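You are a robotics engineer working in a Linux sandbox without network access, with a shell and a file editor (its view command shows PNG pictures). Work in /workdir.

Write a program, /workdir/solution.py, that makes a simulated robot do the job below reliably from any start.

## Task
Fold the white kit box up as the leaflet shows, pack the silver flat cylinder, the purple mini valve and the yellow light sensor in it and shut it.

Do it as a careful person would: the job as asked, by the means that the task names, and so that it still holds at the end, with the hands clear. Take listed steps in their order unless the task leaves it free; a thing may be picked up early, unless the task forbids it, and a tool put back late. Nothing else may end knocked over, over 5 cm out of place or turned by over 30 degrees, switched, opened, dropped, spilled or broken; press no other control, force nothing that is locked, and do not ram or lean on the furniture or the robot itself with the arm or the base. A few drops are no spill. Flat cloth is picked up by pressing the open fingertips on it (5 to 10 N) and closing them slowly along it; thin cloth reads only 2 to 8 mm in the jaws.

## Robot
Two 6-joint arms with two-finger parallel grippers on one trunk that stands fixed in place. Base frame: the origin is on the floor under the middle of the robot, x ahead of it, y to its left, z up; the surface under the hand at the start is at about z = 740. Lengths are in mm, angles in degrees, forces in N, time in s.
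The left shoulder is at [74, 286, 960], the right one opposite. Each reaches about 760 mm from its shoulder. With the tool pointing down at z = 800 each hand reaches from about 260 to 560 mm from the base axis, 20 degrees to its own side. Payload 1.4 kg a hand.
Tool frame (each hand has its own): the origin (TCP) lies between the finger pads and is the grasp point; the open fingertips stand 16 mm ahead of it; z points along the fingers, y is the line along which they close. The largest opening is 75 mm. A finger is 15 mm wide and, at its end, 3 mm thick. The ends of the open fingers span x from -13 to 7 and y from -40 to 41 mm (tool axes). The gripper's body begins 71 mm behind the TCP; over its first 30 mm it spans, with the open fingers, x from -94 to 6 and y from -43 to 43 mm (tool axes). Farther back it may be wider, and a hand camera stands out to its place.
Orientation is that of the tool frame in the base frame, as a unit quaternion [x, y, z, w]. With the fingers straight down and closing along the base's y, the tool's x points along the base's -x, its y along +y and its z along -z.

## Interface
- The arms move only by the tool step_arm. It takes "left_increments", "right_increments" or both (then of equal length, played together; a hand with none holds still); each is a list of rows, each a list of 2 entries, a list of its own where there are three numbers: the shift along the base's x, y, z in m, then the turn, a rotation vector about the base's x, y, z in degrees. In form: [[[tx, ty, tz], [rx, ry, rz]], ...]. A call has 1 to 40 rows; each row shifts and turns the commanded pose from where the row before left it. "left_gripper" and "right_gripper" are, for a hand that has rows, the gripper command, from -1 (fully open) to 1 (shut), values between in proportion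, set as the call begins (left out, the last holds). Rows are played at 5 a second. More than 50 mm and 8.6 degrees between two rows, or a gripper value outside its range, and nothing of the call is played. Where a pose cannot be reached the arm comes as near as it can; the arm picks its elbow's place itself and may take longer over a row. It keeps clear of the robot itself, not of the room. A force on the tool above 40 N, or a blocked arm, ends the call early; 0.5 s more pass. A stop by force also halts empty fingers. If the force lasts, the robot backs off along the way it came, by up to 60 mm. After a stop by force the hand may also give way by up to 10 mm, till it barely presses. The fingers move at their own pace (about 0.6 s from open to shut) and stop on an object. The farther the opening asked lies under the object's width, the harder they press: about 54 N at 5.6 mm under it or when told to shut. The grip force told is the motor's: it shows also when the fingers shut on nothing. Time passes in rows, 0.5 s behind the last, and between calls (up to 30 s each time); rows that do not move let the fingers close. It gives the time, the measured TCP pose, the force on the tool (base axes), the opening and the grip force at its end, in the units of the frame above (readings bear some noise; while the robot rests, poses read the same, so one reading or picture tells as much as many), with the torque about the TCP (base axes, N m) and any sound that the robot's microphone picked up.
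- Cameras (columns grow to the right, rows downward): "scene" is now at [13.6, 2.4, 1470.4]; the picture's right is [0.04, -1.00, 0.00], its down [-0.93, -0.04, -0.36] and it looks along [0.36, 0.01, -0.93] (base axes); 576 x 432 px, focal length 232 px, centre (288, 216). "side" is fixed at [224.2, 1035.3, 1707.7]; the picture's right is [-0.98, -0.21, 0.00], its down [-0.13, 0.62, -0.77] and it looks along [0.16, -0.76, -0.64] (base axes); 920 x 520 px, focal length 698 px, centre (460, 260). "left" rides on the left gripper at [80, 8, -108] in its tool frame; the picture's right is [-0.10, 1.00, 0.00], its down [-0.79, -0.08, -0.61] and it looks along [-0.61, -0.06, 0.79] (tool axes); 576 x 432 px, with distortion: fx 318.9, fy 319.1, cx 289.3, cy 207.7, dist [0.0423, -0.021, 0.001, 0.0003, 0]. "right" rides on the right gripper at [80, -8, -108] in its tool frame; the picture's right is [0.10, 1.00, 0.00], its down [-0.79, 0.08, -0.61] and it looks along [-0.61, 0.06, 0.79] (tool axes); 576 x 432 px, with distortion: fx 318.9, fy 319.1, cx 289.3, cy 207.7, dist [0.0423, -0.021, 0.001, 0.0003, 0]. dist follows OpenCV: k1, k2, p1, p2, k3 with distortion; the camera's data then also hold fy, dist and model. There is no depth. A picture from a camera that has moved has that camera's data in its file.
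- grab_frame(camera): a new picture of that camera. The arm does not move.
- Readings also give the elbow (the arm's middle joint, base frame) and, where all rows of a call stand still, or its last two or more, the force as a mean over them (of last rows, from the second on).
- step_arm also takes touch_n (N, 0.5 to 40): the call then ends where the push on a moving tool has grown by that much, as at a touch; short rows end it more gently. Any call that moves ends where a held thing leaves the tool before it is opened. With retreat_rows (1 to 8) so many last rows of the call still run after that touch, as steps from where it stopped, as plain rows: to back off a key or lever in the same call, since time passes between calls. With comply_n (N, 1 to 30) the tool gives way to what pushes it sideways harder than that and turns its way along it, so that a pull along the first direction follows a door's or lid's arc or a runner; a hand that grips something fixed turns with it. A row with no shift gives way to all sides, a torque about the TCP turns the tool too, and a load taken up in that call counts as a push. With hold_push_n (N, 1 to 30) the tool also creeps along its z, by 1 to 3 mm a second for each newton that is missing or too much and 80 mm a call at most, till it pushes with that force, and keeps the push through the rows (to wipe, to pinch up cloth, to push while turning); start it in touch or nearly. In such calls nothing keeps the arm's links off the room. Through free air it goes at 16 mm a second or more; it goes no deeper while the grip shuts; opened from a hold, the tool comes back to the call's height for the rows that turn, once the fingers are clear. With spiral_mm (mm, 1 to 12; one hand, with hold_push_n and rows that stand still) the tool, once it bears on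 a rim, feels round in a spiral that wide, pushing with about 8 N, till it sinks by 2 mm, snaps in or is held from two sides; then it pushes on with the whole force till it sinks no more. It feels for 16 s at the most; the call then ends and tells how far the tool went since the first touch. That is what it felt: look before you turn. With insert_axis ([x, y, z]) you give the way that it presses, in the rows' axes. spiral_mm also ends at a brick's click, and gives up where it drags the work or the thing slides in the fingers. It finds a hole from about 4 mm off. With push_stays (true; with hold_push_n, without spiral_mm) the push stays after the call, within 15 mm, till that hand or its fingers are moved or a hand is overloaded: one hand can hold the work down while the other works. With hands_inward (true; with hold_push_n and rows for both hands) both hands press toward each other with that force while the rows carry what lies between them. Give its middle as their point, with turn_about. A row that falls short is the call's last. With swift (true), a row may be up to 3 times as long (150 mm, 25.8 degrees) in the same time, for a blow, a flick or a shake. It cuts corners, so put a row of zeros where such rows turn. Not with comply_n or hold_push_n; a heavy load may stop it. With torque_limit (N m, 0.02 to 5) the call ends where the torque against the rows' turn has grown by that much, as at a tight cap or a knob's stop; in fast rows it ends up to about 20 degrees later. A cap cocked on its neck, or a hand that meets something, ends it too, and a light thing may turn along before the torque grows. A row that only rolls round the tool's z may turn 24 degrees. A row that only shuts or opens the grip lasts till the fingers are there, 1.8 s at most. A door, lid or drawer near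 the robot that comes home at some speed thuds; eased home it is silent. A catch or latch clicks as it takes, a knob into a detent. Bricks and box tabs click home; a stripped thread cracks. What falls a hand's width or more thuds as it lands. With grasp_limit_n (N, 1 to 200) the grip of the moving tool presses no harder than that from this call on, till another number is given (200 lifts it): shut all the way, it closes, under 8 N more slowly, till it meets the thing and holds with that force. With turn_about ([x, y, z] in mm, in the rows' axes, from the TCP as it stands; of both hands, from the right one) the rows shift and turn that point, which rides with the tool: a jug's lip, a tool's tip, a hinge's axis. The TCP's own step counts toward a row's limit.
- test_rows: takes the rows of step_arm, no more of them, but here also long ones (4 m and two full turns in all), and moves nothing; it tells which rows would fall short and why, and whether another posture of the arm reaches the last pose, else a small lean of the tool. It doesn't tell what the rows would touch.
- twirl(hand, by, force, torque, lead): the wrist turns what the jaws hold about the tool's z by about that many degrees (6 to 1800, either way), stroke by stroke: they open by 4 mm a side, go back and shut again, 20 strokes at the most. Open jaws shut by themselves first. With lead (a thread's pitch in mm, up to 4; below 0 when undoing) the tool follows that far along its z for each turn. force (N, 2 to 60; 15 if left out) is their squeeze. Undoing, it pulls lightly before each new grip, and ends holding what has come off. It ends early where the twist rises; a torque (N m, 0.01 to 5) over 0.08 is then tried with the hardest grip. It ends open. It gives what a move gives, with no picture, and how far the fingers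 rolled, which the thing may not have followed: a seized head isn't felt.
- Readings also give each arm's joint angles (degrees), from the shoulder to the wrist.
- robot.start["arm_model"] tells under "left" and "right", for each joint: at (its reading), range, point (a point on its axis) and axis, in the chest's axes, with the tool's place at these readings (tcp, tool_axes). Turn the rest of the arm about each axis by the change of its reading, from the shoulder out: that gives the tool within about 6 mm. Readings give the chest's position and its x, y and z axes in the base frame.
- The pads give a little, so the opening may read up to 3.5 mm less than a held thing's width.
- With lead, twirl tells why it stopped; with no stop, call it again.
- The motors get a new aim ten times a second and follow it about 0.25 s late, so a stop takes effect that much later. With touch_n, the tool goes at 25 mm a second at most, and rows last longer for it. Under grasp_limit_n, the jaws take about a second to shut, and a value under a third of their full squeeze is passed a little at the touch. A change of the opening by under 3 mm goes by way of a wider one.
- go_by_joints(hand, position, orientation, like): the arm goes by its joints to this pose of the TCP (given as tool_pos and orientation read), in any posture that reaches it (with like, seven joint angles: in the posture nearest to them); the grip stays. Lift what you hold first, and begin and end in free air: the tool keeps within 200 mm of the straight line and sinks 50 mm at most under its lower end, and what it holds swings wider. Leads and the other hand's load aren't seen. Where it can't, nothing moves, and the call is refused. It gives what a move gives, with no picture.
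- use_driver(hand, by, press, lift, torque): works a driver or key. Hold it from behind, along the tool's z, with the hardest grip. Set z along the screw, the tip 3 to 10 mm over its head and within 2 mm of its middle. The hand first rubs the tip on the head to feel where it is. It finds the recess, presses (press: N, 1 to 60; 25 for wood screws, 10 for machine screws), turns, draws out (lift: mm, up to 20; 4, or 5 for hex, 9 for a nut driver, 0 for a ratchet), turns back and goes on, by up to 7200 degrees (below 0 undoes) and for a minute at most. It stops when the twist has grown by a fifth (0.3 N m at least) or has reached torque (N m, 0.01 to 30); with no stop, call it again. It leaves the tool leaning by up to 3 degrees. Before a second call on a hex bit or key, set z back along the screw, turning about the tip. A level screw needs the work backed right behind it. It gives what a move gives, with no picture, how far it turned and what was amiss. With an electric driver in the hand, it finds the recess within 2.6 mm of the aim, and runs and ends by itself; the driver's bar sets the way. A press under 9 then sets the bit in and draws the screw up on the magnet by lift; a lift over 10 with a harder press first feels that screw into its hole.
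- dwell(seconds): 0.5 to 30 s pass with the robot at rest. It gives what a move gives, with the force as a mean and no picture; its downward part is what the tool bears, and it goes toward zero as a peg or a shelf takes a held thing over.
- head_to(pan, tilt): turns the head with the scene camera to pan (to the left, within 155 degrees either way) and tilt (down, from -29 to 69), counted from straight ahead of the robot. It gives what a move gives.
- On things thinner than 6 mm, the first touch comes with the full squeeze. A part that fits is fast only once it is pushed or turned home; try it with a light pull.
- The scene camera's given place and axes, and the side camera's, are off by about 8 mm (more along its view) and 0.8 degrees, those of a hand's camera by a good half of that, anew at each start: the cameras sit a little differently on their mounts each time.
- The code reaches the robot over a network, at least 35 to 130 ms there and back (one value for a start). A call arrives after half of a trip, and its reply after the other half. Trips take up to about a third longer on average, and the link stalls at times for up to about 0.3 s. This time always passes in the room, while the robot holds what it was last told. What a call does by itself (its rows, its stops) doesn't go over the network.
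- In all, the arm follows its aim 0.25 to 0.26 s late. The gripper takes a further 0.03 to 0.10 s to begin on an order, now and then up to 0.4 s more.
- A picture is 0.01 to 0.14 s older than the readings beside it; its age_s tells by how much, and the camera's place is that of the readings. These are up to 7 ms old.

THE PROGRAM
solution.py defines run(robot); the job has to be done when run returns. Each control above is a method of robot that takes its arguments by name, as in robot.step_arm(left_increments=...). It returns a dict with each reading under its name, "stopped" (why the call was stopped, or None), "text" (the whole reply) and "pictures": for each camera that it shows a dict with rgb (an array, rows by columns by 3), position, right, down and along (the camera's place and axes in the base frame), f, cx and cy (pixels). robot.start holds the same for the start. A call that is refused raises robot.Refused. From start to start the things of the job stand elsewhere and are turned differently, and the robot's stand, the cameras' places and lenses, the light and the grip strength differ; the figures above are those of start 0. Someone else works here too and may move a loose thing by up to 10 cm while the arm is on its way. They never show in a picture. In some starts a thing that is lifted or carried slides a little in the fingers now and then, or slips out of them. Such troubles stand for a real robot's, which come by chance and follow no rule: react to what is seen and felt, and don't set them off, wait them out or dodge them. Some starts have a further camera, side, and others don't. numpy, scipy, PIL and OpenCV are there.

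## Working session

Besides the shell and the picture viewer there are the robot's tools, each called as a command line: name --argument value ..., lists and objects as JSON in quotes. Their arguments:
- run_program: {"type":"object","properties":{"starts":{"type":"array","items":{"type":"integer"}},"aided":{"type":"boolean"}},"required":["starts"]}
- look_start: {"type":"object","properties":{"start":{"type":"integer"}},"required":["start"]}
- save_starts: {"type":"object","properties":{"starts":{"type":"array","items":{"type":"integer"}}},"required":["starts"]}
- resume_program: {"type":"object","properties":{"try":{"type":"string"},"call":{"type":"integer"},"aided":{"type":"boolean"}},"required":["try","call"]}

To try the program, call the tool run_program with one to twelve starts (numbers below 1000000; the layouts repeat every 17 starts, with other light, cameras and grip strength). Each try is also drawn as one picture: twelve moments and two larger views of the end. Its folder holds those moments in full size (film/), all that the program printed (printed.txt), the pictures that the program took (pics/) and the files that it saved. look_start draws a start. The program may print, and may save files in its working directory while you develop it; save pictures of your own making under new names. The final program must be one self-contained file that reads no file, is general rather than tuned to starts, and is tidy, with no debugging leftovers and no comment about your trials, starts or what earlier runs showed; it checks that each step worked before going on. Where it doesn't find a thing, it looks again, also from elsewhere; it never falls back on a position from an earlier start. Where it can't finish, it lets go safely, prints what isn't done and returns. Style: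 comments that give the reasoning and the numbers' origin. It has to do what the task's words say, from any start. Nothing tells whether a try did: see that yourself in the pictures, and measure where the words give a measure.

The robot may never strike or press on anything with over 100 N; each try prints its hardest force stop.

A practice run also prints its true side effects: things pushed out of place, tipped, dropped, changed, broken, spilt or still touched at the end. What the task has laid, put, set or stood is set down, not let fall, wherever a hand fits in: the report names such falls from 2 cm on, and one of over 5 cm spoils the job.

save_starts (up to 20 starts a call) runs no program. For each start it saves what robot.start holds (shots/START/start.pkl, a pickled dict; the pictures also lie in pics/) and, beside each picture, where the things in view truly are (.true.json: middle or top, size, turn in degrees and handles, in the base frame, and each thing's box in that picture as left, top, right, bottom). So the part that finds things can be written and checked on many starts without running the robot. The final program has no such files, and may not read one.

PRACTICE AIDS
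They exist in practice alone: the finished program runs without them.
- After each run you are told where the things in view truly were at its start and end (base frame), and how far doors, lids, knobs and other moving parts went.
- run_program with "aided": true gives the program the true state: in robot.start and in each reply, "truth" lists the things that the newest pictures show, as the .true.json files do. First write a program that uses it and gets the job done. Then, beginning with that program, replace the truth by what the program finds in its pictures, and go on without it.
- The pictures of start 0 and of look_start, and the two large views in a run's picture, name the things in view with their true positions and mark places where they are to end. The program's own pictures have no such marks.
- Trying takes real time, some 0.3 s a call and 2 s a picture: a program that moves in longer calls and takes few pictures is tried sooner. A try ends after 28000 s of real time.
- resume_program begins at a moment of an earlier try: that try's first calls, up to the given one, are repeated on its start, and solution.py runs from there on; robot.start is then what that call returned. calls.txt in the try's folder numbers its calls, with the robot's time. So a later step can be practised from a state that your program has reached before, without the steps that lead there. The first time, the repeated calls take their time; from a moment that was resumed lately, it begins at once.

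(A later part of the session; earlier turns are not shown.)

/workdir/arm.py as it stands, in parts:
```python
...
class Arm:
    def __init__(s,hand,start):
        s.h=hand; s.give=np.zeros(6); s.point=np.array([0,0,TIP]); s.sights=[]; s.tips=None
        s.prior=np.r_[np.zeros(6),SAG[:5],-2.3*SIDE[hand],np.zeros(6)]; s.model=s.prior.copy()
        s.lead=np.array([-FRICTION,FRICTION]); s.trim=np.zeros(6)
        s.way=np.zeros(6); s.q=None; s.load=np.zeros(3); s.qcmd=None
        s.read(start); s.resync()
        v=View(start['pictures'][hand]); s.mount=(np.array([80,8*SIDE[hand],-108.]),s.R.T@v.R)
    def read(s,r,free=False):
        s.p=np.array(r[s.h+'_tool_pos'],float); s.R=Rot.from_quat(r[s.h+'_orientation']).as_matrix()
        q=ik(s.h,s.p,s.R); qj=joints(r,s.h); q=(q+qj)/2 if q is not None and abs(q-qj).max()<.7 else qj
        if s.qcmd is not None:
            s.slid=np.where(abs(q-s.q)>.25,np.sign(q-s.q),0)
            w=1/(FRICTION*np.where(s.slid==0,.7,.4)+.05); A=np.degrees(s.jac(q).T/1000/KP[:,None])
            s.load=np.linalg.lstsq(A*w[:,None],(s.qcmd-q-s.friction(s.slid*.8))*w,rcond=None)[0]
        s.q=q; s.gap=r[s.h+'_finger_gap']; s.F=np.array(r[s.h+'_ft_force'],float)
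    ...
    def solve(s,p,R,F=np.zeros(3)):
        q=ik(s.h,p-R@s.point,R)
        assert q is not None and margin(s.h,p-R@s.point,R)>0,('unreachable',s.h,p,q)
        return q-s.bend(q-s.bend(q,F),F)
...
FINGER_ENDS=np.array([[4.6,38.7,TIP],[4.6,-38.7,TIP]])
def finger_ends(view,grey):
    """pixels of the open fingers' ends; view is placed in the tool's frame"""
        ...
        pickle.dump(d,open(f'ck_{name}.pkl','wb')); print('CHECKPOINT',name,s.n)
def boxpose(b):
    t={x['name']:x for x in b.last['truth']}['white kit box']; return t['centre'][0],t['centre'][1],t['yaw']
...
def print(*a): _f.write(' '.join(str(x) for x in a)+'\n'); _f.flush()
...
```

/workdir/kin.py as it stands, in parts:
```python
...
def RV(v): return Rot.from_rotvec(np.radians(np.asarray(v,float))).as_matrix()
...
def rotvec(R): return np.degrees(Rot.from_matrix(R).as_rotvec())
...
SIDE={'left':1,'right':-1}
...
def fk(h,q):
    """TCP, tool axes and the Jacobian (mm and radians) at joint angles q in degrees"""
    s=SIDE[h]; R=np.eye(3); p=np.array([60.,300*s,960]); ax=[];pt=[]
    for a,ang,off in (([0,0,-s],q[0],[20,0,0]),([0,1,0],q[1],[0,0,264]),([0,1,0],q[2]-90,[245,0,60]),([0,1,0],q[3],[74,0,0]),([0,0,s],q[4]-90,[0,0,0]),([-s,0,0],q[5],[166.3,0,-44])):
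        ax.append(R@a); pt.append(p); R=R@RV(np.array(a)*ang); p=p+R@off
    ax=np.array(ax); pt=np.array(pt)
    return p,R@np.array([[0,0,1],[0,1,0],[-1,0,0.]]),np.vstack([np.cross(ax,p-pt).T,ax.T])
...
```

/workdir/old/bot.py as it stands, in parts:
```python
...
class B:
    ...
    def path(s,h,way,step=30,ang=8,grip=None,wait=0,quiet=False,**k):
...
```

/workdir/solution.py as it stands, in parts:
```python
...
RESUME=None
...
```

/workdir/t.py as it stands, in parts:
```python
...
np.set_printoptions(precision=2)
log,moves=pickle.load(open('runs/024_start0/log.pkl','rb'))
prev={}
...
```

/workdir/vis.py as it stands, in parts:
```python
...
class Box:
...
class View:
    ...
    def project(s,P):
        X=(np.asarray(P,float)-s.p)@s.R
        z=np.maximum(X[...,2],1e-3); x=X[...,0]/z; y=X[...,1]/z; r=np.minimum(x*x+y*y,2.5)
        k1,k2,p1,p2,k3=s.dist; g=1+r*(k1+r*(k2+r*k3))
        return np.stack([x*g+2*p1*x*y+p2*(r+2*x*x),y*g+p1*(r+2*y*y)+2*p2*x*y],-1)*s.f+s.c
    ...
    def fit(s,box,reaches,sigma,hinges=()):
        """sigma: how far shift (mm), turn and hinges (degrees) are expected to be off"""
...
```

run_program --starts '[9,2,13,17]' --aided true

```text
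start 9: the program ran to its end; ended at 226 s after 133 calls; force stops 0; side effects: none; picture: runs/025_start9/film.png
truly, at the start (base frame, mm): white kit box middle [349.0, -75.0, 741.0], turned 2.0 degrees; silver flat cylinder middle [301.0, 320.0, 749.0], turned -109.0 degrees; white kit box inside top [349.0, -74.0, 743.0], turned 2.0 degrees; purple mini valve middle [376.0, -560.0, 749.0], turned -61.0 degrees; yellow light sensor middle [538.0, -286.0, 749.0], turned 55.0 degrees; white kit box inner wall middle [354.0, -235.0, 741.0], turned to 0.0 degrees (shut 90.0, open 0.0); white kit box left back ear middle [230.0, 26.0, 741.0], turned to 0.0 degrees (shut 90.0, open 0.0); white kit box wall top middle [353.0, -209.0, 741.0], turned to -0.0 degrees (shut 90.0, open 0.0); white kit box front wall middle [352.0, -181.0, 741.0], turned to -0.0 degrees (shut 90.0, open 0.0); white kit box back wall middle [346.0, 30.0, 741.0], turned to -0.0 degrees (shut 90.0, open 0.0); white kit box left lid wing middle [237.0, 131.0, 741.0], turned to 0.0 degrees (shut 90.0, open 0.0); white kit box left side middle [233.0, -79.0, 741.0], turned to 0.0 degrees (shut 90.0, open 0.0); white kit box left front ear middle [237.0, -186.0, 741.0], turned to -0.0 degrees (shut 90.0, open 0.0); white kit box lid middle [343.0, 131.0, 741.0], turned to 0.0 degrees (shut 90.0, open 0.0); white kit box right front ear middle [468.0, -179.0, 741.0], turned to -0.0 degrees (shut 90.0, open 0.0); white kit box right back ear middle [461.0, 33.0, 741.0], turned to 0.0 degrees (shut 90.0, open 0.0)
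truly, at the end (base frame, mm): white kit box middle [349.0, -75.0, 742.0], turned 2.0 degrees; silver flat cylinder middle [301.0, 320.0, 749.0], turned -109.0 degrees; white kit box inside top [349.0, -74.0, 743.0], turned 2.0 degrees; purple mini valve middle [376.0, -560.0, 749.0], turned -61.0 degrees; yellow light sensor middle [538.0, -286.0, 749.0], turned 55.0 degrees; white kit box inner wall middle [354.0, -235.0, 742.0], turned to -0.0 degrees (shut 90.0, open 0.0); white kit box lid flap middle [339.0, 227.0, 741.0], turned to -0.0 degrees (shut 90.0, open 0.0); white kit box left front ear middle [237.0, -187.0, 742.0], turned to 0.1 degrees (shut 90.0, open 0.0); white kit box wall top middle [353.0, -209.0, 742.0], turned to 0.3 degrees (shut 90.0, open 0.0); white kit box front wall middle [353.0, -181.0, 742.0], turned to 0.1 degrees (shut 90.0, open 0.0); white kit box left lid wing middle [237.0, 130.0, 742.0], turned to 0.7 degrees (shut 90.0, open 0.0); white kit box lid middle [343.0, 131.0, 741.0], turned to 0.1 degrees (shut 90.0, open 0.0); white kit box right front ear middle [468.0, -179.0, 742.0], turned to 0.1 degrees (shut 90.0, open 0.0); white kit box left side middle [234.0, -79.0, 742.0], turned to 0.1 degrees (shut 90.0, open 0.0); white kit box right lid wing middle [448.0, 137.0, 742.0], turned to 0.1 degrees (shut 90.0, open 0.0)
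truly, parts that move: white kit box inner wall turns from 90 (shut) to 0 (open) degrees: 0 at the start, 0 to 0 on the way, -0 at the end; white kit box left back ear turns from 90 (shut) to 0 (open) degrees: 0 at the start, 0 to 0 on the way, 0 at the end; white kit box wall top turns from 90 (shut) to 0 (open) degrees: -0 at the start, -0 to 0.4 on the way, 0.3 at the end; white kit box front wall turns from 90 (shut) to 0 (open) degrees: -0 at the start, -0 to 0.1 on the way, 0.1 at the end; white kit box back wall turns from 90 (shut) to 0 (open) degrees: -0 at the start, -0.2 to -0 on the way, -0.2 at the end; white kit box left lid wing turns from 90 (shut) to 0 (open) degrees: 0 at the start, 0 to 0.7 on the way, 0.7 at the end; white kit box left side turns from 90 (shut) to 0 (open) degrees: 0 at the start, 0 to 0.1 on the way, 0.1 at the end; white kit box left front ear turns from 90 (shut) to 0 (open) degrees: -0 at the start, -0 to 0.1 on the way, 0.1 at the end

start 2: the program ran to its end; ended at 222 s after 133 calls; force stops 0; side effects: none; picture: runs/025_start2/film.png
truly, at the start (base frame, mm): white kit box middle [390.0, -73.0, 741.0], turned -13.0 degrees; silver flat cylinder middle [456.0, 459.0, 749.0], turned -155.0 degrees; white kit box inside top [390.0, -72.0, 743.0], turned -13.0 degrees; purple mini valve middle [542.0, -310.0, 749.0], turned 167.0 degrees; yellow light sensor middle [410.0, -438.0, 749.0], turned -159.0 degrees; white kit box wall top middle [359.0, -203.0, 741.0], turned to -0.0 degrees (shut 90.0, open 0.0); white kit box inner wall middle [353.0, -229.0, 741.0], turned to 0.0 degrees (shut 90.0, open 0.0); white kit box front wall middle [366.0, -176.0, 741.0], turned to -0.0 degrees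 (shut 90.0, open 0.0); white kit box right front ear middle [478.0, -204.0, 741.0], turned to -0.0 degrees (shut 90.0, open 0.0); white kit box left front ear middle [253.0, -152.0, 741.0], turned to -0.0 degrees (shut 90.0, open 0.0); white kit box left back ear middle [301.0, 55.0, 741.0], turned to 0.0 degrees (shut 90.0, open 0.0); white kit box right side middle [502.0, -100.0, 741.0], turned to 0.0 degrees (shut 90.0, open 0.0); white kit box left lid wing middle [335.0, 154.0, 741.0], turned to 0.0 degrees (shut 90.0, open 0.0); white kit box left side middle [277.0, -47.0, 741.0], turned to 0.0 degrees (shut 90.0, open 0.0); white kit box back wall middle [414.0, 30.0, 741.0], turned to -0.0 degrees (shut 90.0, open 0.0); white kit box lid middle [437.0, 127.0, 741.0], turned to 0.0 degrees (shut 90.0, open 0.0)
truly, at the end (base frame, mm): white kit box middle [390.0, -74.0, 742.0], turned -13.0 degrees; silver flat cylinder middle [456.0, 459.0, 749.0], turned -155.0 degrees; white kit box inside top [390.0, -72.0, 743.0], turned -13.0 degrees; purple mini valve middle [542.0, -310.0, 749.0], turned 167.0 degrees; yellow light sensor middle [410.0, -438.0, 749.0], turned -159.0 degrees; white kit box inner wall middle [353.0, -229.0, 742.0], turned to -0.0 degrees (shut 90.0, open 0.0); white kit box wall top middle [360.0, -203.0, 742.0], turned to 0.3 degrees (shut 90.0, open 0.0); white kit box front wall middle [366.0, -177.0, 742.0], turned to 0.0 degrees (shut 90.0, open 0.0); white kit box left front ear middle [253.0, -152.0, 742.0], turned to 0.1 degrees (shut 90.0, open 0.0); white kit box left lid wing middle [335.0, 154.0, 742.0], turned to 0.6 degrees (shut 90.0, open 0.0); white kit box right front ear middle [478.0, -204.0, 742.0], turned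 to 0.0 degrees (shut 90.0, open 0.0); white kit box lid flap middle [458.0, 221.0, 741.0], turned to -0.0 degrees (shut 90.0, open 0.0); white kit box lid middle [437.0, 127.0, 741.0], turned to 0.2 degrees (shut 90.0, open 0.0); white kit box left side middle [277.0, -47.0, 742.0], turned to 0.1 degrees (shut 90.0, open 0.0); white kit box left back ear middle [301.0, 55.0, 742.0], turned to 0.1 degrees (shut 90.0, open 0.0)
truly, parts that move: white kit box wall top turns from 90 (shut) to 0 (open) degrees: -0 at the start, -0 to 0.3 on the way, 0.3 at the end; white kit box inner wall turns from 90 (shut) to 0 (open) degrees: 0 at the start, 0 to 0 on the way, -0 at the end; white kit box front wall turns from 90 (shut) to 0 (open) degrees: -0 at the start, -0 to -0 on the way, 0 at the end; white kit box right front ear turns from 90 (shut) to 0 (open) degrees: -0 at the start, -0 to -0 on the way, 0 at the end; white kit box left front ear turns from 90 (shut) to 0 (open) degrees: -0 at the start, -0 to 0.1 on the way, 0.1 at the end; white kit box left back ear turns from 90 (shut) to 0 (open) degrees: 0 at the start, 0 to 0.1 on the way, 0.1 at the end; white kit box right side turns from 90 (shut) to 0 (open) degrees: 0 at the start, 0 to 0.1 on the way, 0.1 at the end; white kit box left lid wing turns from 90 (shut) to 0 (open) degrees: 0 at the start, 0 to 0.6 on the way, 0.6 at the end

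start 13: the program ran to its end; ended at 226 s after 133 calls; force stops 0; side effects: none; picture: runs/025_start13/film.png
truly, at the start (base frame, mm): white kit box middle [363.0, -124.0, 741.0], turned -13.0 degrees; silver flat cylinder middle [399.0, 359.0, 749.0], turned 74.0 degrees; white kit box inside top [363.0, -122.0, 743.0], turned -13.0 degrees; purple mini valve middle [303.0, -345.0, 749.0], turned -53.0 degrees; yellow light sensor middle [538.0, -354.0, 749.0], turned 138.0 degrees; white kit box left back ear middle [274.0, 5.0, 741.0], turned to 0.0 degrees (shut 90.0, open 0.0); white kit box left lid wing middle [308.0, 104.0, 741.0], turned to 0.0 degrees (shut 90.0, open 0.0); white kit box back wall middle [387.0, -21.0, 741.0], turned to -0.0 degrees (shut 90.0, open 0.0); white kit box left side middle [250.0, -98.0, 741.0], turned to 0.0 degrees (shut 90.0, open 0.0); white kit box lid middle [410.0, 77.0, 741.0], turned to 0.0 degrees (shut 90.0, open 0.0); white kit box inner wall middle [327.0, -280.0, 741.0], turned to 0.0 degrees (shut 90.0, open 0.0); white kit box wall top middle [333.0, -254.0, 741.0], turned to -0.0 degrees (shut 90.0, open 0.0); white kit box front wall middle [339.0, -227.0, 741.0], turned to -0.0 degrees (shut 90.0, open 0.0); white kit box lid flap middle [432.0, 170.0, 741.0], turned to 0.0 degrees (shut 90.0, open 0.0); white kit box left front ear middle [226.0, -202.0, 741.0], turned to -0.0 degrees (shut 90.0, open 0.0); white kit box right back ear middle [499.0, -48.0, 741.0], turned to 0.0 degrees (shut 90.0, open 0.0)
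truly, at the end (base frame, mm): white kit box middle [363.0, -123.0, 742.0], turned -13.0 degrees; silver flat cylinder middle [399.0, 359.0, 749.0], turned 74.0 degrees; white kit box inside top [364.0, -122.0, 743.0], turned -13.0 degrees; purple mini valve middle [303.0, -345.0, 749.0], turned -53.0 degrees; yellow light sensor middle [538.0, -354.0, 749.0], turned 138.0 degrees; white kit box inner wall middle [327.0, -279.0, 742.0], turned to -0.0 degrees (shut 90.0, open 0.0); white kit box wall top middle [333.0, -253.0, 742.0], turned to 0.3 degrees (shut 90.0, open 0.0); white kit box front wall middle [339.0, -226.0, 742.0], turned to 0.0 degrees (shut 90.0, open 0.0); white kit box left front ear middle [227.0, -202.0, 742.0], turned to 0.1 degrees (shut 90.0, open 0.0); white kit box right front ear middle [452.0, -254.0, 742.0], turned to 0.0 degrees (shut 90.0, open 0.0); white kit box lid flap middle [431.0, 171.0, 741.0], turned to -0.0 degrees (shut 90.0, open 0.0); white kit box left lid wing middle [308.0, 104.0, 742.0], turned to 0.7 degrees (shut 90.0, open 0.0); white kit box left side middle [251.0, -97.0, 742.0], turned to 0.1 degrees (shut 90.0, open 0.0); white kit box right side middle [476.0, -149.0, 742.0], turned to 0.1 degrees (shut 90.0, open 0.0); white kit box lid middle [410.0, 78.0, 741.0], turned to 0.2 degrees (shut 90.0, open 0.0)
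truly, parts that move: white kit box left back ear turns from 90 (shut) to 0 (open) degrees: 0 at the start, 0 to 0 on the way, 0 at the end; white kit box left lid wing turns from 90 (shut) to 0 (open) degrees: 0 at the start, 0 to 0.7 on the way, 0.7 at the end; white kit box back wall turns from 90 (shut) to 0 (open) degrees: -0 at the start, -0.2 to -0 on the way, -0.2 at the end; white kit box left side turns from 90 (shut) to 0 (open) degrees: 0 at the start, 0 to 0.1 on the way, 0.1 at the end; white kit box lid turns from 90 (shut) to 0 (open) degrees: 0 at the start, 0 to 0.6 on the way, 0.2 at the end; white kit box inner wall turns from 90 (shut) to 0 (open) degrees: 0 at the start, 0 to 0 on the way, -0 at the end; white kit box wall top turns from 90 (shut) to 0 (open) degrees: -0 at the start, -0 to 0.3 on the way, 0.3 at the end; white kit box front wall turns from 90 (shut) to 0 (open) degrees: -0 at the start, -0 to -0 on the way, 0 at the end

start 17: the program ran to its end; ended at 118 s after 46 calls; force stops 0; side effects: kit box is still touched; picture: runs/025_start17/film.png
truly, at the start (base frame, mm): white kit box middle [336.0, -121.0, 741.0], turned -1.0 degrees; silver flat cylinder middle [525.0, 406.0, 749.0], turned 67.0 degrees; white kit box inside top [336.0, -119.0, 743.0], turned -1.0 degrees; purple mini valve middle [571.0, -339.0, 749.0], turned -53.0 degrees; yellow light sensor middle [548.0, -484.0, 749.0], turned 134.0 degrees; white kit box left back ear middle [223.0, -14.0, 741.0], turned to 0.0 degrees (shut 90.0, open 0.0); white kit box left lid wing middle [234.0, 90.0, 741.0], turned to 0.0 degrees (shut 90.0, open 0.0); white kit box back wall middle [338.0, -15.0, 741.0], turned to -0.0 degrees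 (shut 90.0, open 0.0); white kit box lid middle [340.0, 85.0, 741.0], turned to 0.0 degrees (shut 90.0, open 0.0); white kit box left side middle [221.0, -119.0, 741.0], turned to 0.0 degrees (shut 90.0, open 0.0); white kit box inner wall middle [334.0, -281.0, 741.0], turned to 0.0 degrees (shut 90.0, open 0.0); white kit box wall top middle [334.0, -254.0, 741.0], turned to -0.0 degrees (shut 90.0, open 0.0); white kit box front wall middle [335.0, -227.0, 741.0], turned to -0.0 degrees (shut 90.0, open 0.0); white kit box left front ear middle [219.0, -227.0, 741.0], turned to -0.0 degrees (shut 90.0, open 0.0); white kit box lid flap middle [341.0, 181.0, 741.0], turned to 0.0 degrees (shut 90.0, open 0.0); white kit box right lid wing middle [445.0, 87.0, 741.0], turned to 0.0 degrees (shut 90.0, open 0.0)
truly, at the end (base frame, mm): white kit box middle [336.0, -121.0, 741.0], turned -1.0 degrees; silver flat cylinder middle [525.0, 406.0, 749.0], turned 67.0 degrees; white kit box inside top [336.0, -119.0, 743.0], turned -1.0 degrees; purple mini valve middle [571.0, -339.0, 749.0], turned -53.0 degrees; yellow light sensor middle [548.0, -484.0, 749.0], turned 134.0 degrees; white kit box front wall middle [335.0, -227.0, 741.0], turned to 0.0 degrees (shut 90.0, open 0.0); white kit box wall top middle [334.0, -254.0, 742.0], turned to -0.0 degrees (shut 90.0, open 0.0); white kit box left front ear middle [219.0, -227.0, 741.0], turned to 0.0 degrees (shut 90.0, open 0.0); white kit box inner wall middle [334.0, -281.0, 742.0], turned to -0.0 degrees (shut 90.0, open 0.0); white kit box left side middle [221.0, -119.0, 741.0], turned to 0.0 degrees (shut 90.0, open 0.0); white kit box right front ear middle [450.0, -230.0, 741.0], turned to 0.0 degrees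 (shut 90.0, open 0.0); white kit box right side middle [452.0, -123.0, 742.0], turned to 0.0 degrees (shut 90.0, open 0.0); white kit box back wall middle [338.0, -15.0, 742.0], turned to -0.0 degrees (shut 90.0, open 0.0); white kit box left back ear middle [223.0, -14.0, 742.0], turned to -0.0 degrees (shut 90.0, open 0.0); white kit box right back ear middle [453.0, -17.0, 742.0], turned to -0.0 degrees (shut 90.0, open 0.0); white kit box lid middle [340.0, 85.0, 742.0], turned to -0.0 degrees (shut 90.0, open 0.0)
truly, parts that move: white kit box left back ear turns from 90 (shut) to 0 (open) degrees: 0 at the start, 0 to 0 on the way, -0 at the end; white kit box left lid wing turns from 90 (shut) to 0 (open) degrees: 0 at the start, 0 to 0 on the way, 0 at the end; white kit box back wall turns from 90 (shut) to 0 (open) degrees: -0 at the start, -0 to -0 on the way, -0 at the end; white kit box lid turns from 90 (shut) to 0 (open) degrees: 0 at the start, 0 to 0 on the way, -0 at the end; white kit box left side turns from 90 (shut) to 0 (open) degrees: 0 at the start, 0 to 0 on the way, 0 at the end; white kit box inner wall turns from 90 (shut) to 0 (open) degrees: 0 at the start, 0 to 0 on the way, -0 at the end; white kit box wall top turns from 90 (shut) to 0 (open) degrees: -0 at the start, -0 to -0 on the way, -0 at the end; white kit box front wall turns from 90 (shut) to 0 (open) degrees: -0 at the start, -0 to -0 on the way, 0 at the end
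```

```bash
cd /workdir; ./lg runs/025_start9 | cut -c1-150 | head -70; grep -h -E "^(right|left) |END|STOP" runs/025*/log.txt
```

```text
2 r tip [313.3 -159.8 929. ] err [-0.7 0.2 -2.5] [0. 0.7 -0.2] load [0.2 -0. 1.1] gap 75.0
3 right sight 378 441 [-1.4 6.8 -13.5] [-1.3 0.9 -1.5]
4 r tip [412.8 -170.8 849.2] err [-1.2 -0.8 -2.3] [-0.5 0.3 -0.1] load [-0.1 0.2 1.5] gap 75.0
5 right sight 320 412 [-11.9 6.4 -1.1] [-0.6 1.6 0.1]
6 r tip [244.5 -160.3 842.9] err [0.5 -0.3 1.4] [0.4 -0.2 0.1] load [0.2 0.1 -1.5] gap 75.0
7 right sight 300 358 [1.3 5.7 0.6] [0.4 -0.1 -0.2]
8 r tip [292.7 -241. 819.1] err [-1.3 -1. -2.4] [-0.4 0.5 0.1] load [0.3 -0.1 1. ] gap 75.0
9 right sight 335 437 [-5.5 -0.8 -4.7] [-0.9 1.3 -0. ]
10 r tip [413.2 -209.9 811. ] err [-0.8 0.1 -0.5] [0.4 0.2 -0.1] load [-0.3 0.3 -0.9] gap 75.0
11 right sight 252 267 [-0.9 1.1 1.7] [0. 0.4 0.4]
12 r tip [292.8 -70.7 830.6] err [-1.2 -0.7 -0.9] [0. 0.2 0.1] load [0. 0.1 -0.5] gap 75.0
13 right sight 241 372 [-0.2 1.9 0.9] [0.4 0.2 0.1]
14 r tip [352.3 -51.5 850.2] err [-1.7 -1.5 -1.3] [-0.1 0.3 -0.2] load [-0.2 -0.1 1.1] gap 75.0
15 right sight 208 279 [-0.1 -1.4 0.4] [-0. 0.1 -0.1]
16 r tip [314.2 -182.1 809.8] err [0.2 -2.1 -1.7] [-0.4 0.1 0.2] load [-0.2 0.7 0.9] gap 75.0
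17 right sight 206 394 [0.3 -0.7 0.8] [0.1 0.2 -0.1]
right [-0.5 -1.2 0.9 -1.2 -1.1 -0.9 -0. -1.2 -0.4 -4.5 -0. 1.9 1.9 -1.9 -10.1 0.2 -0.1 -0.3] 54.51991713085637 [350.4 -72.8 741.5] 1.9740212552372145
19 l tip [308.8 147.6 928.2] err [-1.6 0.4 -3.3] [0.2 0.7 -0. ] load [0.2 -0.1 2. ] gap 75.0
20 left sight 369 466 [-23.8 19.9 -10. ] [3.1 3.1 -5.5]
21 l tip [408.1 158.3 849.1] err [-2.4 1.1 -2.4] [0.3 0.5 0.2] load [0. -0.1 0.6] gap 75.0
22 left sight 373 450 [-6.1 1.8 3.5] [-0.1 2. -4.3]
23 l tip [240.7 148. 843.7] err [0.3 0.8 2.2] [-0.2 -0.4 0.2] load [0.2 -0.3 -1.6] gap 75.0
24 left sight 313 408 [5.8 0.5 -1.7] [0. 1.2 -0.3]
25 l tip [289. 227.9 819.5] err [-1.4 0.7 -2. ] [0.4 0.5 -0. ] load [0.4 0.3 1. ] gap 75.0
26 left sight 370 438 [-3.3 -3.9 -1.3] [0.4 0.6 0.2]
27 l tip [409.3 197.8 810.1] err [-1.1 0.7 -1.4] [-0.4 0.3 0.1] load [-0.4 -0.5 -1.2] gap 75.0
28 left sight 262 269 [-0.7 -0.1 -0.6] [0.2 0.1 -0.1]
29 l tip [289.7 57.3 831.6] err [-0.7 0.1 0.1] [0. 0.2 0. ] load [0.1 -0.1 -0.5] gap 75.0
30 left sight 294 376 [0.5 -1.5 1. ] [-0.3 0. -0.2]
31 l tip [349. 39.3 850.2] err [-1.5 2.1 -1.3] [0.1 0.4 0.3] load [-0.3 0. 1.5] gap 75.0
32 left sight 301 374 [0.4 0.9 -0. ] [0.1 0. 0.1]
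33 l tip [309.2 167.7 809.7] err [-1.2 0.5 -1.8] [0.3 0.3 -0. ] load [0.1 -0.2 0.8] gap 75.0
34 left sight 280 390 [0.6 0.5 0.3] [0. 0.4 0.2]
left [0.5 -1.5 0.8 -3.9 -0.9 4.4 0. -1.6 1. -5.3 -1.8 -2.7 -5.3 -5.4 6.6 -0.3 0.2 0.2] 95.17934156057859 [356.8 -82.1 741.5] 0.3787220537111871
CHECKPOINT calib 35
40 r [0, 0, -5] tip [311.3 -155.7 743.6] err [-5.9 -3.3 0.6] [-0.5 1.1 0.2] load [0.4 0.7 -7.4] gap 0.0
42 r [0, 0, -18] tip [310.8 -155.8 743. ] err [-6.5 -3.4 -0. ] [-0.6 1.2 0.2] load [0.3 0.5 -25.2] gap 0.0
44 r [7, 0, -18] tip [314.1 -157.5 743.1] err [-3.2 -5.1 0.1] [-0.8 0.7 -0.2] load [6.8 1.2 -23.8] gap 0.0
46 r [-7, 0, -18] tip [304.2 -158.3 740.8] err [-13.1 -5.9 -2.2] [-1.1 2.6 0.3] load [-6. 0.4 -19.8] gap 0.0
48 r [0, 7, -18] tip [311.2 -153.5 743.1] err [-6.1 -1.1 0.1] [-0.2 1.3 0.2] load [0.1 7. -30.5] gap 0.0
50 r [0, -7, -18] tip [308.4 -161.4 741.6] err [-8.9 -9. -1.4] [-1.7 1.9 -0. ] load [0.1 -5.3 -21.1] gap 0.0
56 r [0, 0, -5] tip [393.2 -152.8 742.9] err [-4.1 -0.9 -0.1] [0.1 0.6 -0.2] load [0.2 -0.3 -4.5] gap 0.0
58 r [0, 0, -18] tip [392.6 -153.7 741. ] err [-4.7 -1.9 -2. ] [0.2 0.8 -0.3] load [0. 0.6 -18.2] gap 0.0
60 r [7, 0, -18] tip [395.2 -155.4 740.9] err [-2. -3.6 -2.1] [0.2 0.4 -0.6] load [6.1 2. -20.2] gap 0.0
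62 r [-7, 0, -18] tip [386.4 -152.8 740.3] err [-10.8 -1. -2.7] [0.5 2.3 -0.2] load [-6.2 -0.3 -17.7] gap 0.0
64 r [0, 7, -18] tip [392.4 -151.5 741.6] err [-4.9 0.4 -1.4] [0.9 1.1 -0.2] load [-0.6 7.8 -20.2] gap 0.0
66 r [0, -7, -18] tip [393. -156.2 740.3] err [-4.3 -4.4 -2.7] [0.4 1.2 -0.7] load [-0.7 -4. -21.1] gap 0.0
72 r [0, 0, -5] tip [291.5 -175.4 744.4] err [-6. -2.9 1.4] [-0.6 1. -0.1] load [1. 1.2 -10.7] gap 0.0
74 r [0, 0, -18] tip [287.8 -177.5 741.8] err [-9.6 -5. -1.2] [-1.1 1.7 -0.1] load [0.7 1.2 -21.4] gap 0.0
76 r [7, 0, -18] tip [293.9 -177.3 744. ] err [-3.5 -4.8 1. ] [-1. 0.6 -0.3] load [7.5 3.4 -36.2] gap 0.0
78 r [-7, 0, -18] tip [282.1 -177.5 740.4] err [-15.3 -5. -2.6] [-1.2 2.9 0.1] load [-5.5 0.2 -20.7] gap 0.0
80 r [0, 7, -18] tip [290.1 -174.1 743.1] err [-7.3 -1.6 0.1] [-0.4 1.4 0.1] load [0.5 9.4 -33.5] gap 0.0
82 r [0, -7, -18] tip [285.6 -180.8 740.1] err [-11.8 -8.3 -2.9] [-1.7 2.2 -0.3] load [0.7 -5. -23.6] gap 0.0
89 l [0, 0, -5] tip [283.9 31.3 744.9] err [-2.2 3.9 1.9] [0.8 0.5 0.2] load [0.4 -0.3 -8.9] gap 0.0
91 l [0, 0, -18] tip [282.9 32.2 744.3] err [-3.2 4.8 1.3] [0.9 0.7 0.2] load [0.4 -0. -24.6] gap 0.0
93 l [7, 0, -18] tip [286.2 31.4 744.4] err [0.1 4. 1.4] [0.7 0.2 0.6] load [7. 0.1 -23.9] gap 0.0
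95 l [-7, 0, -18] tip [279.3 35.6 743.8] err [-6.8 8.2 0.8] [1.6 1.2 0. ] load [-5.8 -0.3 -21.2] gap 0.0
97 l [0, 7, -18] tip [283.4 38.7 743.2] err [-2.7 11.3 0.2] [2.1 0.6 0.5] load [-0.3 6.1 -22.2] gap 0.0
99 l [0, -7, -18] tip [281.7 28.9 744.6] err [-4.4 1.4 1.6] [0.4 1. 0.2] load [0.7 -6. -28.4] gap 0.0
105 l [0, 0, -5] tip [412.3 30.2 743.6] err [-3.8 1.9 0.6] [0.1 1.1 0.1] load [0.6 -0.7 -5.8] gap 0.0
107 l [0, 0, -18] tip [411.4 31.1 741.9] err [-4.7 2.8 -1.1] [-0.1 1.4 0.1] load [0.3 -1. -18.9] gap 0.0
109 l [7, 0, -18] tip [415.1 32. 741.9] err [-1. 3.7 -1.1] [-0.2 1. 0.6] load [6.4 -1.9 -20.5] gap 0.0
111 l [-7, 0, -18] tip [405.4 32.8 740.6] err [-10.7 4.6 -2.4] [-0.2 2.6 -0. ] load [-6.3 -1.3 -19.5] gap 0.0
113 l [0, 7, -18] tip [411.5 34.3 740.7] err [-4.6 6.1 -2.3] [-0.1 1.9 0.6] load [-1. 4.3 -21.2] gap 0.0
115 l [0, -7, -18] tip [411.1 28.9 742.5] err [-5. 0.6 -0.5] [-1.1 1.7 -0. ] load [0.1 -7.1 -19.7] gap 0.0
121 l [0, 0, -5] tip [283.7 41.7 745.4] err [-2.3 4.3 2.4] [1. 0.5 -0. ] load [1. -1.9 -11.5] gap 0.0
123 l [0, 0, -18] tip [282.5 45. 742.2] err [-3.6 7.6 -0.8] [1.7 0.5 -0.1] load [0.5 -1.7 -22.2] gap 0.0
125 l [7, 0, -18] tip [287. 42.8 745.2] err [1. 5.4 2.2] [0.9 -0.2 0.4] load [7.4 -3.3 -34. ] gap 0.0
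127 l [-7, 0, -18] tip [277.8 49.5 740.1] err [-8.2 12.1 -2.9] [2.4 1.5 -0.1] load [-6.3 -1.9 -22.1] gap 0.0
129 l [0, 7, -18] tip [282. 51.6 740. ] err [-4. 14.2 -3. ] [2.7 0.7 0.5] load [-0.2 4.1 -30.3] gap 0.0
right [-1.  -0.9  1.1  1.4 -1.7 -1.3 -0.  -1.  -0.  -3.9 -2.3  1.3 -3.8 -5.   2.  -0.2 -0.2 -0.4] 56.56787350497478 [ 353.6 -123.3  741.5] -13.302851694884446
left [ 0.7 -0.9  0.7  0.2  0.8 -0.2  0.  -1.4  0.2 -5.3  1.2 -1.6 -8.4 -2.9  8.7 -0.   0.  -0.1] 135.04760772683895 [ 355.5 -125.8  741.5] -13.932225215438358
right [-1.4 -0.4  0.1  0.6 -3.  -4.2  0.  -0.5 -1.6 -3.4 -1.3  2.2  3.2  2.8 -7.2  0.2 -0.3 -0.4] 74.09202255917182 [ 332.3 -120.1  741.5] -0.8701319775244036
left [ 1.2 -0.9  0.4 -0.8  2.2  2.2 -0.  -1.6  1.1 -5.1 -0.  -1.5 -6.9 -3.7  8.9 -0.1  0.1  0. ] 125.97722375986312 [ 334.7 -122.3  741.5] -1.6416288171323203
STOP ["right hand out of reach, approached as far as the arm can: row 4 (row 4: the arm would meet the robot's body; short by 27.0 mm and 6.0 degrees)"]
END Stop()
right [-0.6 -0.2  0.3  2.2 -0.2 -2.   0.   0.2 -3.1 -2.9 -2.9  1.1  3.2  1.9 -4.7  0.   0.1  0. ] 75.26484729658503 [378.6 -75.1 741.5] -13.489091013380934
left [ 2.3 -1.4  0.9 -2.5  1.  -0.  -0.  -1.9  1.5 -4.7 -0.7 -2.3  0.2 -1.7 -5.2 -0.2 -0.4  0.9] 120.61253720705028 [385.6 -84.3 741.5] -15.299113342500483
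right [ -0.5  -1.2   0.9  -1.2  -1.1  -0.9  -0.   -1.2  -0.4  -4.5  -0.    1.9   1.9  -1.9 -10.1   0.2  -0.1  -0.3] 54.51991713085637 [350.4 -72.8 741.5] 1.9740212552372145
left [ 0.5 -1.5  0.8 -3.9 -0.9  4.4  0.  -1.6  1.  -5.3 -1.8 -2.7 -5.3 -5.4  6.6 -0.3  0.2  0.2] 95.17934156057859 [356.8 -82.1 741.5] 0.3787220537111871
```

```bash
cd /workdir; cat > errfit2.py <<'E'
exec(open('kin.py').read()); exec(open('vis.py').read()); RESUME=None
src=open('arm.py').read(); exec(src[:src.index('def boxpose')])
import os,sys
np.set_printoptions(precision=2)
if not os.path.exists('v/obs.pkl'):
    O=[]; TIPS={}
    for ri,d in enumerate(('025_start9','025_start2','025_start13','025_start17','024_start0')):
        log,_=pickle.load(open(f'runs/{d}/log.pkl','rb')); box=Box(0,0,0); box.__dict__=log[-1]['box']; grey={}
        for e in log:
            h=e['cam']
            if h not in SIDE: continue
            v=View(e['reply']['pictures'][h]); a=e['arms'][h]; v.p,v.R,v.pivot=e['pose']
            b=v.fit(box,(30,20,14,10,6,4,3) if e['tag']=='calib' else (10,6,4,3),[20,20,20,5,5,5])
            t={x['name']:x for x in e['reply']['truth']}.get('white kit box')
            if e['tag']=='calib': grey[h]=np.maximum(grey.get(h,0),v.rgb.max(2).astype(np.float32)); w=copy.copy(v); w.p,w.R=a['mount']; px=finger_ends(w,grey[h]); w.rgb=w.white=w.light=None; TIPS[ri,h]=(w.__dict__,px,a['mount'])
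            if b.hits>50:
                T=np.kron(np.eye(2),b.R.T); cov=T@b.cov@T.T+np.diag(np.r_[[.4]*3,[.1]*3]**2)
                O.append(dict(run=ri,h=h,q=a['q'],qcmd=a['qcmd'],load=a['load']*(e['tag']=='load'),force=a['force'],tag=e['tag'],p=b.R.T@(v.p-b.p),R=b.R.T@v.R,W=np.linalg.inv(np.linalg.cholesky(cov)),true=t and (t['centre'],t['yaw']),hits=b.hits))
    pickle.dump((O,TIPS),open('v/obs.pkl','wb'))
O,TIPS=pickle.load(open('v/obs.pkl','rb')); print(len(O))
TR=[(349,-75.2,1.7),(390,-73,-13),(363,-124,-13),(336,-121,-.75),(336,-121,-.75)]
for o in O:
    p,R,J=fk(o['h'],o['q']); o['tcp'],o['Rt'],o['J']=p,R,J
def fkq(h,q): return fk(h,q)[:2]
def resid(z,mode,raw=False):
    G=z[:40]; L=z[40:].reshape(5,-1); out=[]; info=[]
    for o in O:
        l=L[o['run']]; h=o['h']; s=SIDE[h]; m=l[3:].reshape(2,12)[(1-s)//2]; box=Box(*(TR[o['run']]+l[:3])); J=o['J']
        at=lambda pt:J[:3]+np.cross(J[3:].T,o['Rt']@pt).T
        com=np.array([-30+G[0]*10,G[1]*10*s,-110+G[2]*10]) if 'com' in mode else np.zeros(3)
        grav=at(com)[2]/1000; ext=at(np.array([0,0,16]))[:3].T@o['load']/1000
        dq=m[:6]+G[3:9]*grav-G[9:15]*ext
        if 'lash' in mode:
            tau=-grav*np.array([0,22,18,10,10,10])*(1+G[21]*.1)-ext; dq=dq+G[15:21]*np.tanh(tau/(.1*np.exp(G[22])))
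        if 'gain' in mode: dq=dq+G[23:29]*(o['q']-[45,35,80,50,90,0])/50
        tp,tR=fkq(h,o['q']+dq); mt=TIPS[o['run'],h][2]; cp,cR=tp+tR@(mt[0]+m[6:9]),tR@RV(m[9:])@mt[1]
        r=np.r_[box.R.T@(tp-box.p)-(o['p']+o['R']@cR.T@(tp-cp)),rotvec(box.R.T@cR@o['R'].T)]; out.append(o['W']@r); info.append(r)
    if raw: return np.array(info)
    for (ri,h),(d,px,mt) in TIPS.items():
        m=L[ri][3:].reshape(2,12)[(1-SIDE[h])//2]; v=View.__new__(View); v.__dict__=dict(d); v.p,v.R=mt[0]+m[6:9],RV(m[9:])@mt[1]
        out.append((v.project(FINGER_ENDS+np.array([[G[29],G[30],G[31]],[G[29],-G[30],G[31]]]))-px).ravel()/.4)
    return np.hstack(out+[G/10,(L/np.r_[.5,.5,.3,np.tile([3]*6+[6,4,7,.5,.5,.5],2)]).ravel()])
import scipy.sparse as sp
def jac(z,mode):
    r0=resid(z,mode); J=np.zeros((len(r0),len(z))); run=np.r_[np.repeat([o['run'] for o in O],6),np.repeat([k[0] for k in TIPS],4),[-1]*40,np.repeat(range(5),27)]
    for i in range(32): e=np.zeros(len(z)); e[i]=1e-3; J[:,i]=(resid(z+e,mode)-r0)/1e-3
    for i in range(32,40): J[len(r0)-175+i,i]=.1
    for i in range(27):
        e=np.zeros(len(z)); e[40+i::27]=1e-3; d=(resid(z+e,mode)-r0)/1e-3
        for k in range(5): J[run==k,40+27*k+i]=d[run==k]
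    return J
z=np.zeros(175)
for mode in sys.argv[1:]:
    r=least_squares(resid,z,jac,args=(mode,),loss='soft_l1',f_scale=1.5,max_nfev=7); z=r.x; R=resid(z,mode,1); G=z[:40]
    ld=np.array([o['tag']=='load' for o in O])
    print(mode,'cost',round(r.cost),'free',np.median(abs(R[~ld]),0)*1.48,'load',np.median(abs(R[ld]),0)*1.48)
    print('  com',G[:3]*10+[-30,0,-110],'sag',G[3:9],'give',G[9:15],'\n  lash',G[15:23],'gain',G[23:29],'tip',G[29:32])
print(z[40:].reshape(5,-1)[:,:9])
pickle.dump((z,R),open('v/z.pkl','wb'))
E
time python3 errfit2.py base com com+lash com+lash+gain
```

```text
206
base cost 5272 free [2.25 2.77 1.41 0.36 0.43 0.31] load [2.6  2.16 1.81 0.37 0.41 0.3 ]
  com [ -30.    0. -110.] sag [ 0.   -0.41 -0.87 -0.64  0.2   0.02] give [0.12 0.03 0.06 0.55 0.53 0.2 ] 
  lash [ 0. -0.  0.  0.  0.  0.  0.  0.] gain [-0.  0. -0. -0.  0. -0.] tip [ 0.59 -0.48  0.58]
com cost 3079 free [1.14 1.9  1.2  0.2  0.27 0.23] load [1.76 1.71 1.03 0.2  0.3  0.19]
  com [ -30.37   -2.2  -104.51] sag [ 0.   -0.54 -2.57 -3.01  0.32 -0.05] give [0.13 0.01 0.08 0.5  0.46 0.03] 
  lash [ 0. -0.  0.  0.  0.  0. -0. -0.] gain [ 0.  0.  0. -0.  0.  0.] tip [0.71 0.26 0.22]
com+lash cost 2475 free [0.84 1.53 1.05 0.14 0.18 0.23] load [1.06 1.07 0.87 0.17 0.26 0.18]
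  com [ -38.35  -11.   -104.58] sag [-0.   -0.77 -1.87 -2.67  0.88 -0.06] give [0.09 0.02 0.06 0.28 0.35 0.13] 
  lash [ 0.11 -0.06  0.04  0.24  0.11  0.    0.22  0.37] gain [ 0.  0.  0. -0. -0.  0.] tip [ 0.74 -0.01  0.32]
com+lash+gain cost 2043 free [0.75 1.26 0.86 0.15 0.15 0.17] load [0.67 0.73 0.71 0.15 0.18 0.16]
  com [-46.64  -2.91 -81.45] sag [-0.   -2.57 -1.03  0.41 -0.67 -0.23] give [0.05 0.02 0.05 0.1  0.19 0.2 ] 
  lash [ 0.2  -0.09  0.08  0.52  0.27  0.04  0.02  1.64] gain [-0.2  -0.31  0.12  0.05  0.34  0.06] tip [ 0.62 -0.28  0.11]
[[  8.88  -8.34  -1.49   0.6   -1.41  -0.24  -3.89  -0.83   4.28]
 [ -2.65 -10.53  -2.33   2.14  -1.22  -0.41  -2.49   1.05  -0.28]
 [ -6.36  -1.98  -0.92   0.4   -1.37  -0.01   0.48   0.76  -0.86]
 [  0.37  -2.23  -1.09   0.97  -1.95  -0.36  -0.28   2.23   1.57]
 [ -0.24  -1.03  -0.86   1.16  -1.14  -0.53  -0.79   2.28   2.1 ]]
real	1m20.669s
user	1m22.373s
sys	0m0.364s
```

```bash
cd /workdir; python3 - <<'E'
s=open('errfit2.py').read()
s=s[:s.index('def fkq')]+'''
N=len(O); A=lambda k:np.array([o[k] for o in O]); S=np.array([SIDE[o['h']] for o in O]); RUN=A('run'); Q=A('q'); JJ=A('J'); RT=A('Rt'); LOAD=A('load'); W=A('W'); OP=A('p'); OR=A('R')
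MT=np.array([TIPS[o['run'],o['h']][2][0] for o in O]); MR=np.array([TIPS[o['run'],o['h']][2][1] for o in O]); mv=lambda R,v:np.einsum('nij,nj->ni',R,v*np.ones((len(R),1))); T=lambda R:R.transpose(0,2,1)
def vfk(q,dl,skew):
    R=RV(skew[:,0]); p=np.c_[60+0*S,300*S,960+0*S]+dl[:,0]; Z=0*S
    for i,(a,ang,off) in enumerate((([Z,Z,-S],q[:,0],[20,0,0]),([Z,Z+1,Z],q[:,1],[0,0,264]),([Z,Z+1,Z],q[:,2]-90,[245,0,60]),([Z,Z+1,Z],q[:,3],[74,0,0]),([Z,Z,S],q[:,4]-90,[0,0,0]),([-S,Z,Z],q[:,5],[166.3,0,-44]))):
        R=R@RV(np.array(a).T*ang[:,None])@RV(skew[:,i+1]); p=p+mv(R,np.array(off)+dl[:,i+1])
    return p,R@np.array([[0,0,1],[0,1,0],[-1,0,0.]])
NP=12+21+21+6
def resid(z,mode,raw=False):
    G=z[:40]; L=z[40:].reshape(10,NP); m=L[RUN*2+(1-S)//2]; tr=np.array(TR)[RUN]; bp=np.c_[tr[:,:2],741.5+0*S]; bR=RV(np.c_[0*S,0*S,tr[:,2]])
    at=lambda pt:JJ[:,:3]+T(np.cross(T(JJ[:,3:]),mv(RT,pt)[:,None]))
    com=np.c_[-30+G[0]*10+0*S,G[1]*10*S,-110+G[2]*10+0*S]
    grav=at(com)[:,2]/1000; ext=mv(T(at(np.array([0,0,16]))),LOAD)/1000
    dq=m[:,:6]+G[3:9]*grav-G[9:15]*ext
    if 'lash' in mode:
        tau=-grav*np.array([0,22,18,10,10,10])*(1+G[21]*.1)-ext; dq=dq+G[15:21]*np.tanh(tau/(.1*np.exp(G[22])))
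    if 'gain' in mode: dq=dq+m[:,54:60]*(Q-[45,35,80,50,90,0])/50
    dl=m[:,12:33].reshape(-1,7,3)*np.array([['base' in mode]]+[['link' in mode]]*6); skew=m[:,33:54].reshape(-1,7,3)*np.array([['tilt' in mode]]+[['skew' in mode]]*6)
    tp,tR=vfk(Q+dq,dl,skew); cp,cR=tp+mv(tR,MT+m[:,6:9]),tR@RV(m[:,9:12])@MR
    r=np.c_[mv(T(bR),tp-bp)-OP-mv(OR@T(cR),tp-cp),rotvec(T(bR)@cR@T(OR))]
    if raw: return r
    out=[mv(W,r).ravel()]
    for (ri,h),(d,px,mt) in TIPS.items():
        m=L[ri*2+(1-SIDE[h])//2]; v=View.__new__(View); v.__dict__=dict(d); v.p,v.R=mt[0]+m[6:9],RV(m[9:12])@mt[1]
        out.append((v.project(FINGER_ENDS+np.array([[G[29],G[30],G[31]],[G[29],-G[30],G[31]]]))-px).ravel()/.4)
    return np.hstack(out+[G/10,(L/np.r_[[3]*6,6,4,7,.5,.5,.5,[5]*3,[2]*18,[1]*21,[1]*6]).ravel()])
def jac(z,mode):
    r0=resid(z,mode); J=np.zeros((len(r0),len(z))); run=np.r_[np.repeat(RUN*2+(1-S)//2,6),np.repeat([k[0]*2+(1-SIDE[k[1]])//2 for k in TIPS],4),[-1]*40,np.repeat(range(10),NP)]
    for i in range(40): e=np.zeros(len(z)); e[i]=1e-3; J[:,i]=(resid(z+e,mode)-r0)/1e-3
    for i in range(NP):
        e=np.zeros(len(z)); e[40+i::NP]=1e-3; d=(resid(z+e,mode)-r0)/1e-3
        for k in range(10): J[run==k,40+NP*k+i]=d[run==k]
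    return J
for mode in sys.argv[1:]:
    z=np.zeros(40+10*NP)
    for it in range(10):
        r=resid(z,mode); J=jac(z,mode); w=1/np.sqrt(1+(r/1.5)**2); w[N*6:]=1; z=z-np.linalg.solve(J.T@(w[:,None]*J),J.T@(w*r))
    r=resid(z,mode); R=resid(z,mode,1); G=z[:40]
    ld=np.array([o['tag']=='load' for o in O])
    print(mode,'cost',round((r*r*w).sum()),'free',np.median(abs(R[~ld]),0)*1.48,'load',np.median(abs(R[ld]),0)*1.48)
    print('  com',G[:3]*10+[-30,0,-110],'sag',G[3:9],'give',G[9:15],'lash',G[15:23],'tip',G[29:32])
np.set_printoptions(precision=1); L=z[40:].reshape(10,NP)
print(L[:,np.r_[0:6,12:15,33:36,54:60]]); print(L[:,15:33].mean(0),L[:,15:33].std(0),L[:,36:54].std(0))
pickle.dump((z,R),open('v/z.pkl','wb'))
'''
open('errfit2.py','w').write(s)
E
time python3 errfit2.py none base base+lash base+lash+tilt base+lash+link base+lash+gain base+lash+skew base+lash+link+gain+skew+tilt
```

```text
206
none cost 4623 free [1.52 2.58 1.18 0.19 0.27 0.2 ] load [1.52 2.61 0.87 0.22 0.39 0.16]
  com [ 30.83 -79.19 252.08] sag [ 0.   -0.77 -1.33 -0.4   0.32 -2.82] give [0.15 0.   0.11 0.44 0.4  0.08] lash [0. 0. 0. 0. 0. 0. 0. 0.] tip [ 2.38 -1.15 -3.16]
base cost 2683 free [0.6  1.19 0.65 0.16 0.1  0.21] load [1.43 1.05 0.67 0.2  0.27 0.17]
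  com [-24.56 -25.39 123.38] sag [ 0.   -0.91 -0.91 -2.26  0.25 -9.95] give [0.15 0.01 0.11 0.44 0.44 0.1 ] lash [0. 0. 0. 0. 0. 0. 0. 0.] tip [ 0.4  -0.09  0.48]
base+lash cost 2425 free [0.69 1.05 0.59 0.12 0.12 0.21] load [0.67 0.66 0.67 0.17 0.19 0.17]
  com [-37.85  -7.81  25.82] sag [  0.    -1.04  -1.38   3.35   4.   -15.53] give [ 0.02  0.02  0.05  0.02  0.04 -1.04] lash [ 0.26 -0.1   0.11  0.66  0.44  1.   -0.42  1.95] tip [-0.59  0.48  2.15]
base+lash+tilt cost 2172 free [0.53 0.84 0.49 0.07 0.13 0.17] load [0.66 0.61 0.41 0.11 0.18 0.16]
  com [-38.19  -4.68 -71.94] sag [  0.    -1.36  -1.4    3.3   -2.68 -21.03] give [ 0.05  0.02  0.07  0.09  0.21 -0.5 ] lash [ 0.2  -0.08  0.05  0.5   0.25  0.42  0.4   1.51] tip [-2.44  1.45  5.16]
base+lash+link cost 2265 free [0.5  1.06 0.45 0.1  0.12 0.19] load [0.68 0.68 0.48 0.17 0.21 0.18]
  com [-43.52  -2.42 -18.89] sag [ 0.   -1.06 -0.81  1.38  4.25  4.21] give [0.04 0.03 0.05 0.11 0.11 0.19] lash [ 0.22 -0.09  0.09  0.52  0.34  0.03  0.08  1.74] tip [-0.74  0.28  0.61]
base+lash+gain cost 2255 free [0.61 0.92 0.52 0.12 0.1  0.18] load [0.6  0.69 0.69 0.19 0.15 0.16]
  com [-42.49  -3.66   9.76] sag [ 0.   -2.09 -0.29  1.27  0.82 -3.77] give [0.05 0.02 0.05 0.15 0.09 0.09] lash [ 0.2  -0.09  0.07  0.47  0.34  0.13 -0.38  1.58] tip [-0.87  0.56  2.15]
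base+lash+skew cost 2217 free [0.44 0.73 0.56 0.11 0.12 0.15] load [0.67 0.57 0.73 0.14 0.16 0.13]
  com [-45.68  -6.71  -4.44] sag [ 0.   -1.14 -1.42  2.71  3.71 -3.07] give [0.04 0.02 0.05 0.09 0.08 0.1 ] lash [ 0.22 -0.09  0.09  0.56  0.36  0.19 -0.4   1.74] tip [-4.75  2.61  9.49]
base+lash+link+gain+skew+tilt cost 1926 free [0.35 0.54 0.31 0.08 0.09 0.11] load [0.53 0.55 0.49 0.13 0.15 0.12]
  com [-47.27   1.35 -66.73] sag [ 0.   -2.8   0.08  1.82 -0.47 -2.84] give [0.06 0.03 0.06 0.15 0.18 0.14] lash [ 0.19 -0.09  0.04  0.49  0.25  0.15  0.36  1.42] tip [-1.95  0.94  2.93]
[[ -0.7  -0.8  -0.9  -3.5  -0.7   3.8 -16.4   1.1   0.3  -0.   -0.2   0.1  -0.1   0.5   0.8   0.4  -0.    0.1]
 [ -0.3   0.1   0.3  -1.7  -1.   -0.5  -1.8  -2.2  -0.2   0.1  -1.1  -0.   -0.2  -0.2   0.2   0.4   0.    0.1]
 [ -0.3  -0.8  -0.3  -2.3   0.9  -0.2 -10.4  -2.9  -0.3  -0.2  -0.4   0.   -0.1   0.1   0.5   0.3  -0.    0.1]
 [  0.2  -0.9   0.5   2.5  -0.3  -1.5  12.6  -1.1  -4.   -0.2  -0.5   0.   -0.2  -0.7  -0.2  -0.1  -0.1   0. ]
 [ -0.1  -0.2  -0.3   0.3   0.1  -0.1  -0.   -2.5  -0.8  -0.1  -1.    0.   -0.4  -0.3   0.3  -0.1  -0.1   0.1]
 [ -0.3  -0.5   0.6   1.4  -1.4  -1.2  10.3  -1.6  -2.7   0.2  -0.8  -0.   -0.   -0.5  -0.1   0.1  -0.2   0.1]
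 [  0.2  -0.6  -0.4  -0.7   2.    1.8  -5.9  -3.6  -0.3   0.   -0.4  -0.   -0.2  -0.1   0.4   0.2   0.2   0.1]
 [ -0.8  -0.3  -0.5   1.   -2.4  -2.9   4.2  -2.6  -3.1  -0.3  -0.8  -0.1   0.   -0.1   0.2   0.2  -0.    0. ]
 [  0.4  -0.5  -0.3  -1.1   1.5   1.8  -6.   -2.4   0.5  -0.1  -0.5  -0.   -0.1  -0.2   0.3   0.2   0.3   0. ]
 [ -0.8  -0.1  -0.6   1.1  -2.6  -3.1   4.   -3.1  -2.4  -0.   -0.8  -0.1   0.   -0.    0.3   0.3   0.1   0.1]]
[-0.7 -0.1 -0.2 -0.  -0.1 -0.7 -0.4 -0.1 -0.1  0.3 -0.1 -0.2 -0.4 -0.4 -0.2 -0.4 -0.2 -0.2] [0.6 0.3 0.3 0.1 0.3 1.1 0.3 0.3 0.2 0.8 0.3 0.2 0.4 1.2 0.2 0.4 0.6 0.3] [0.4 0.  0.1 0.2 0.  0.1 0.2 0.1 0.1 0.3 0.2 0.1 0.1 0.2 0.1 0.1 0.1 0.1]
real	0m15.403s
user	0m24.329s
sys	0m0.100s
```

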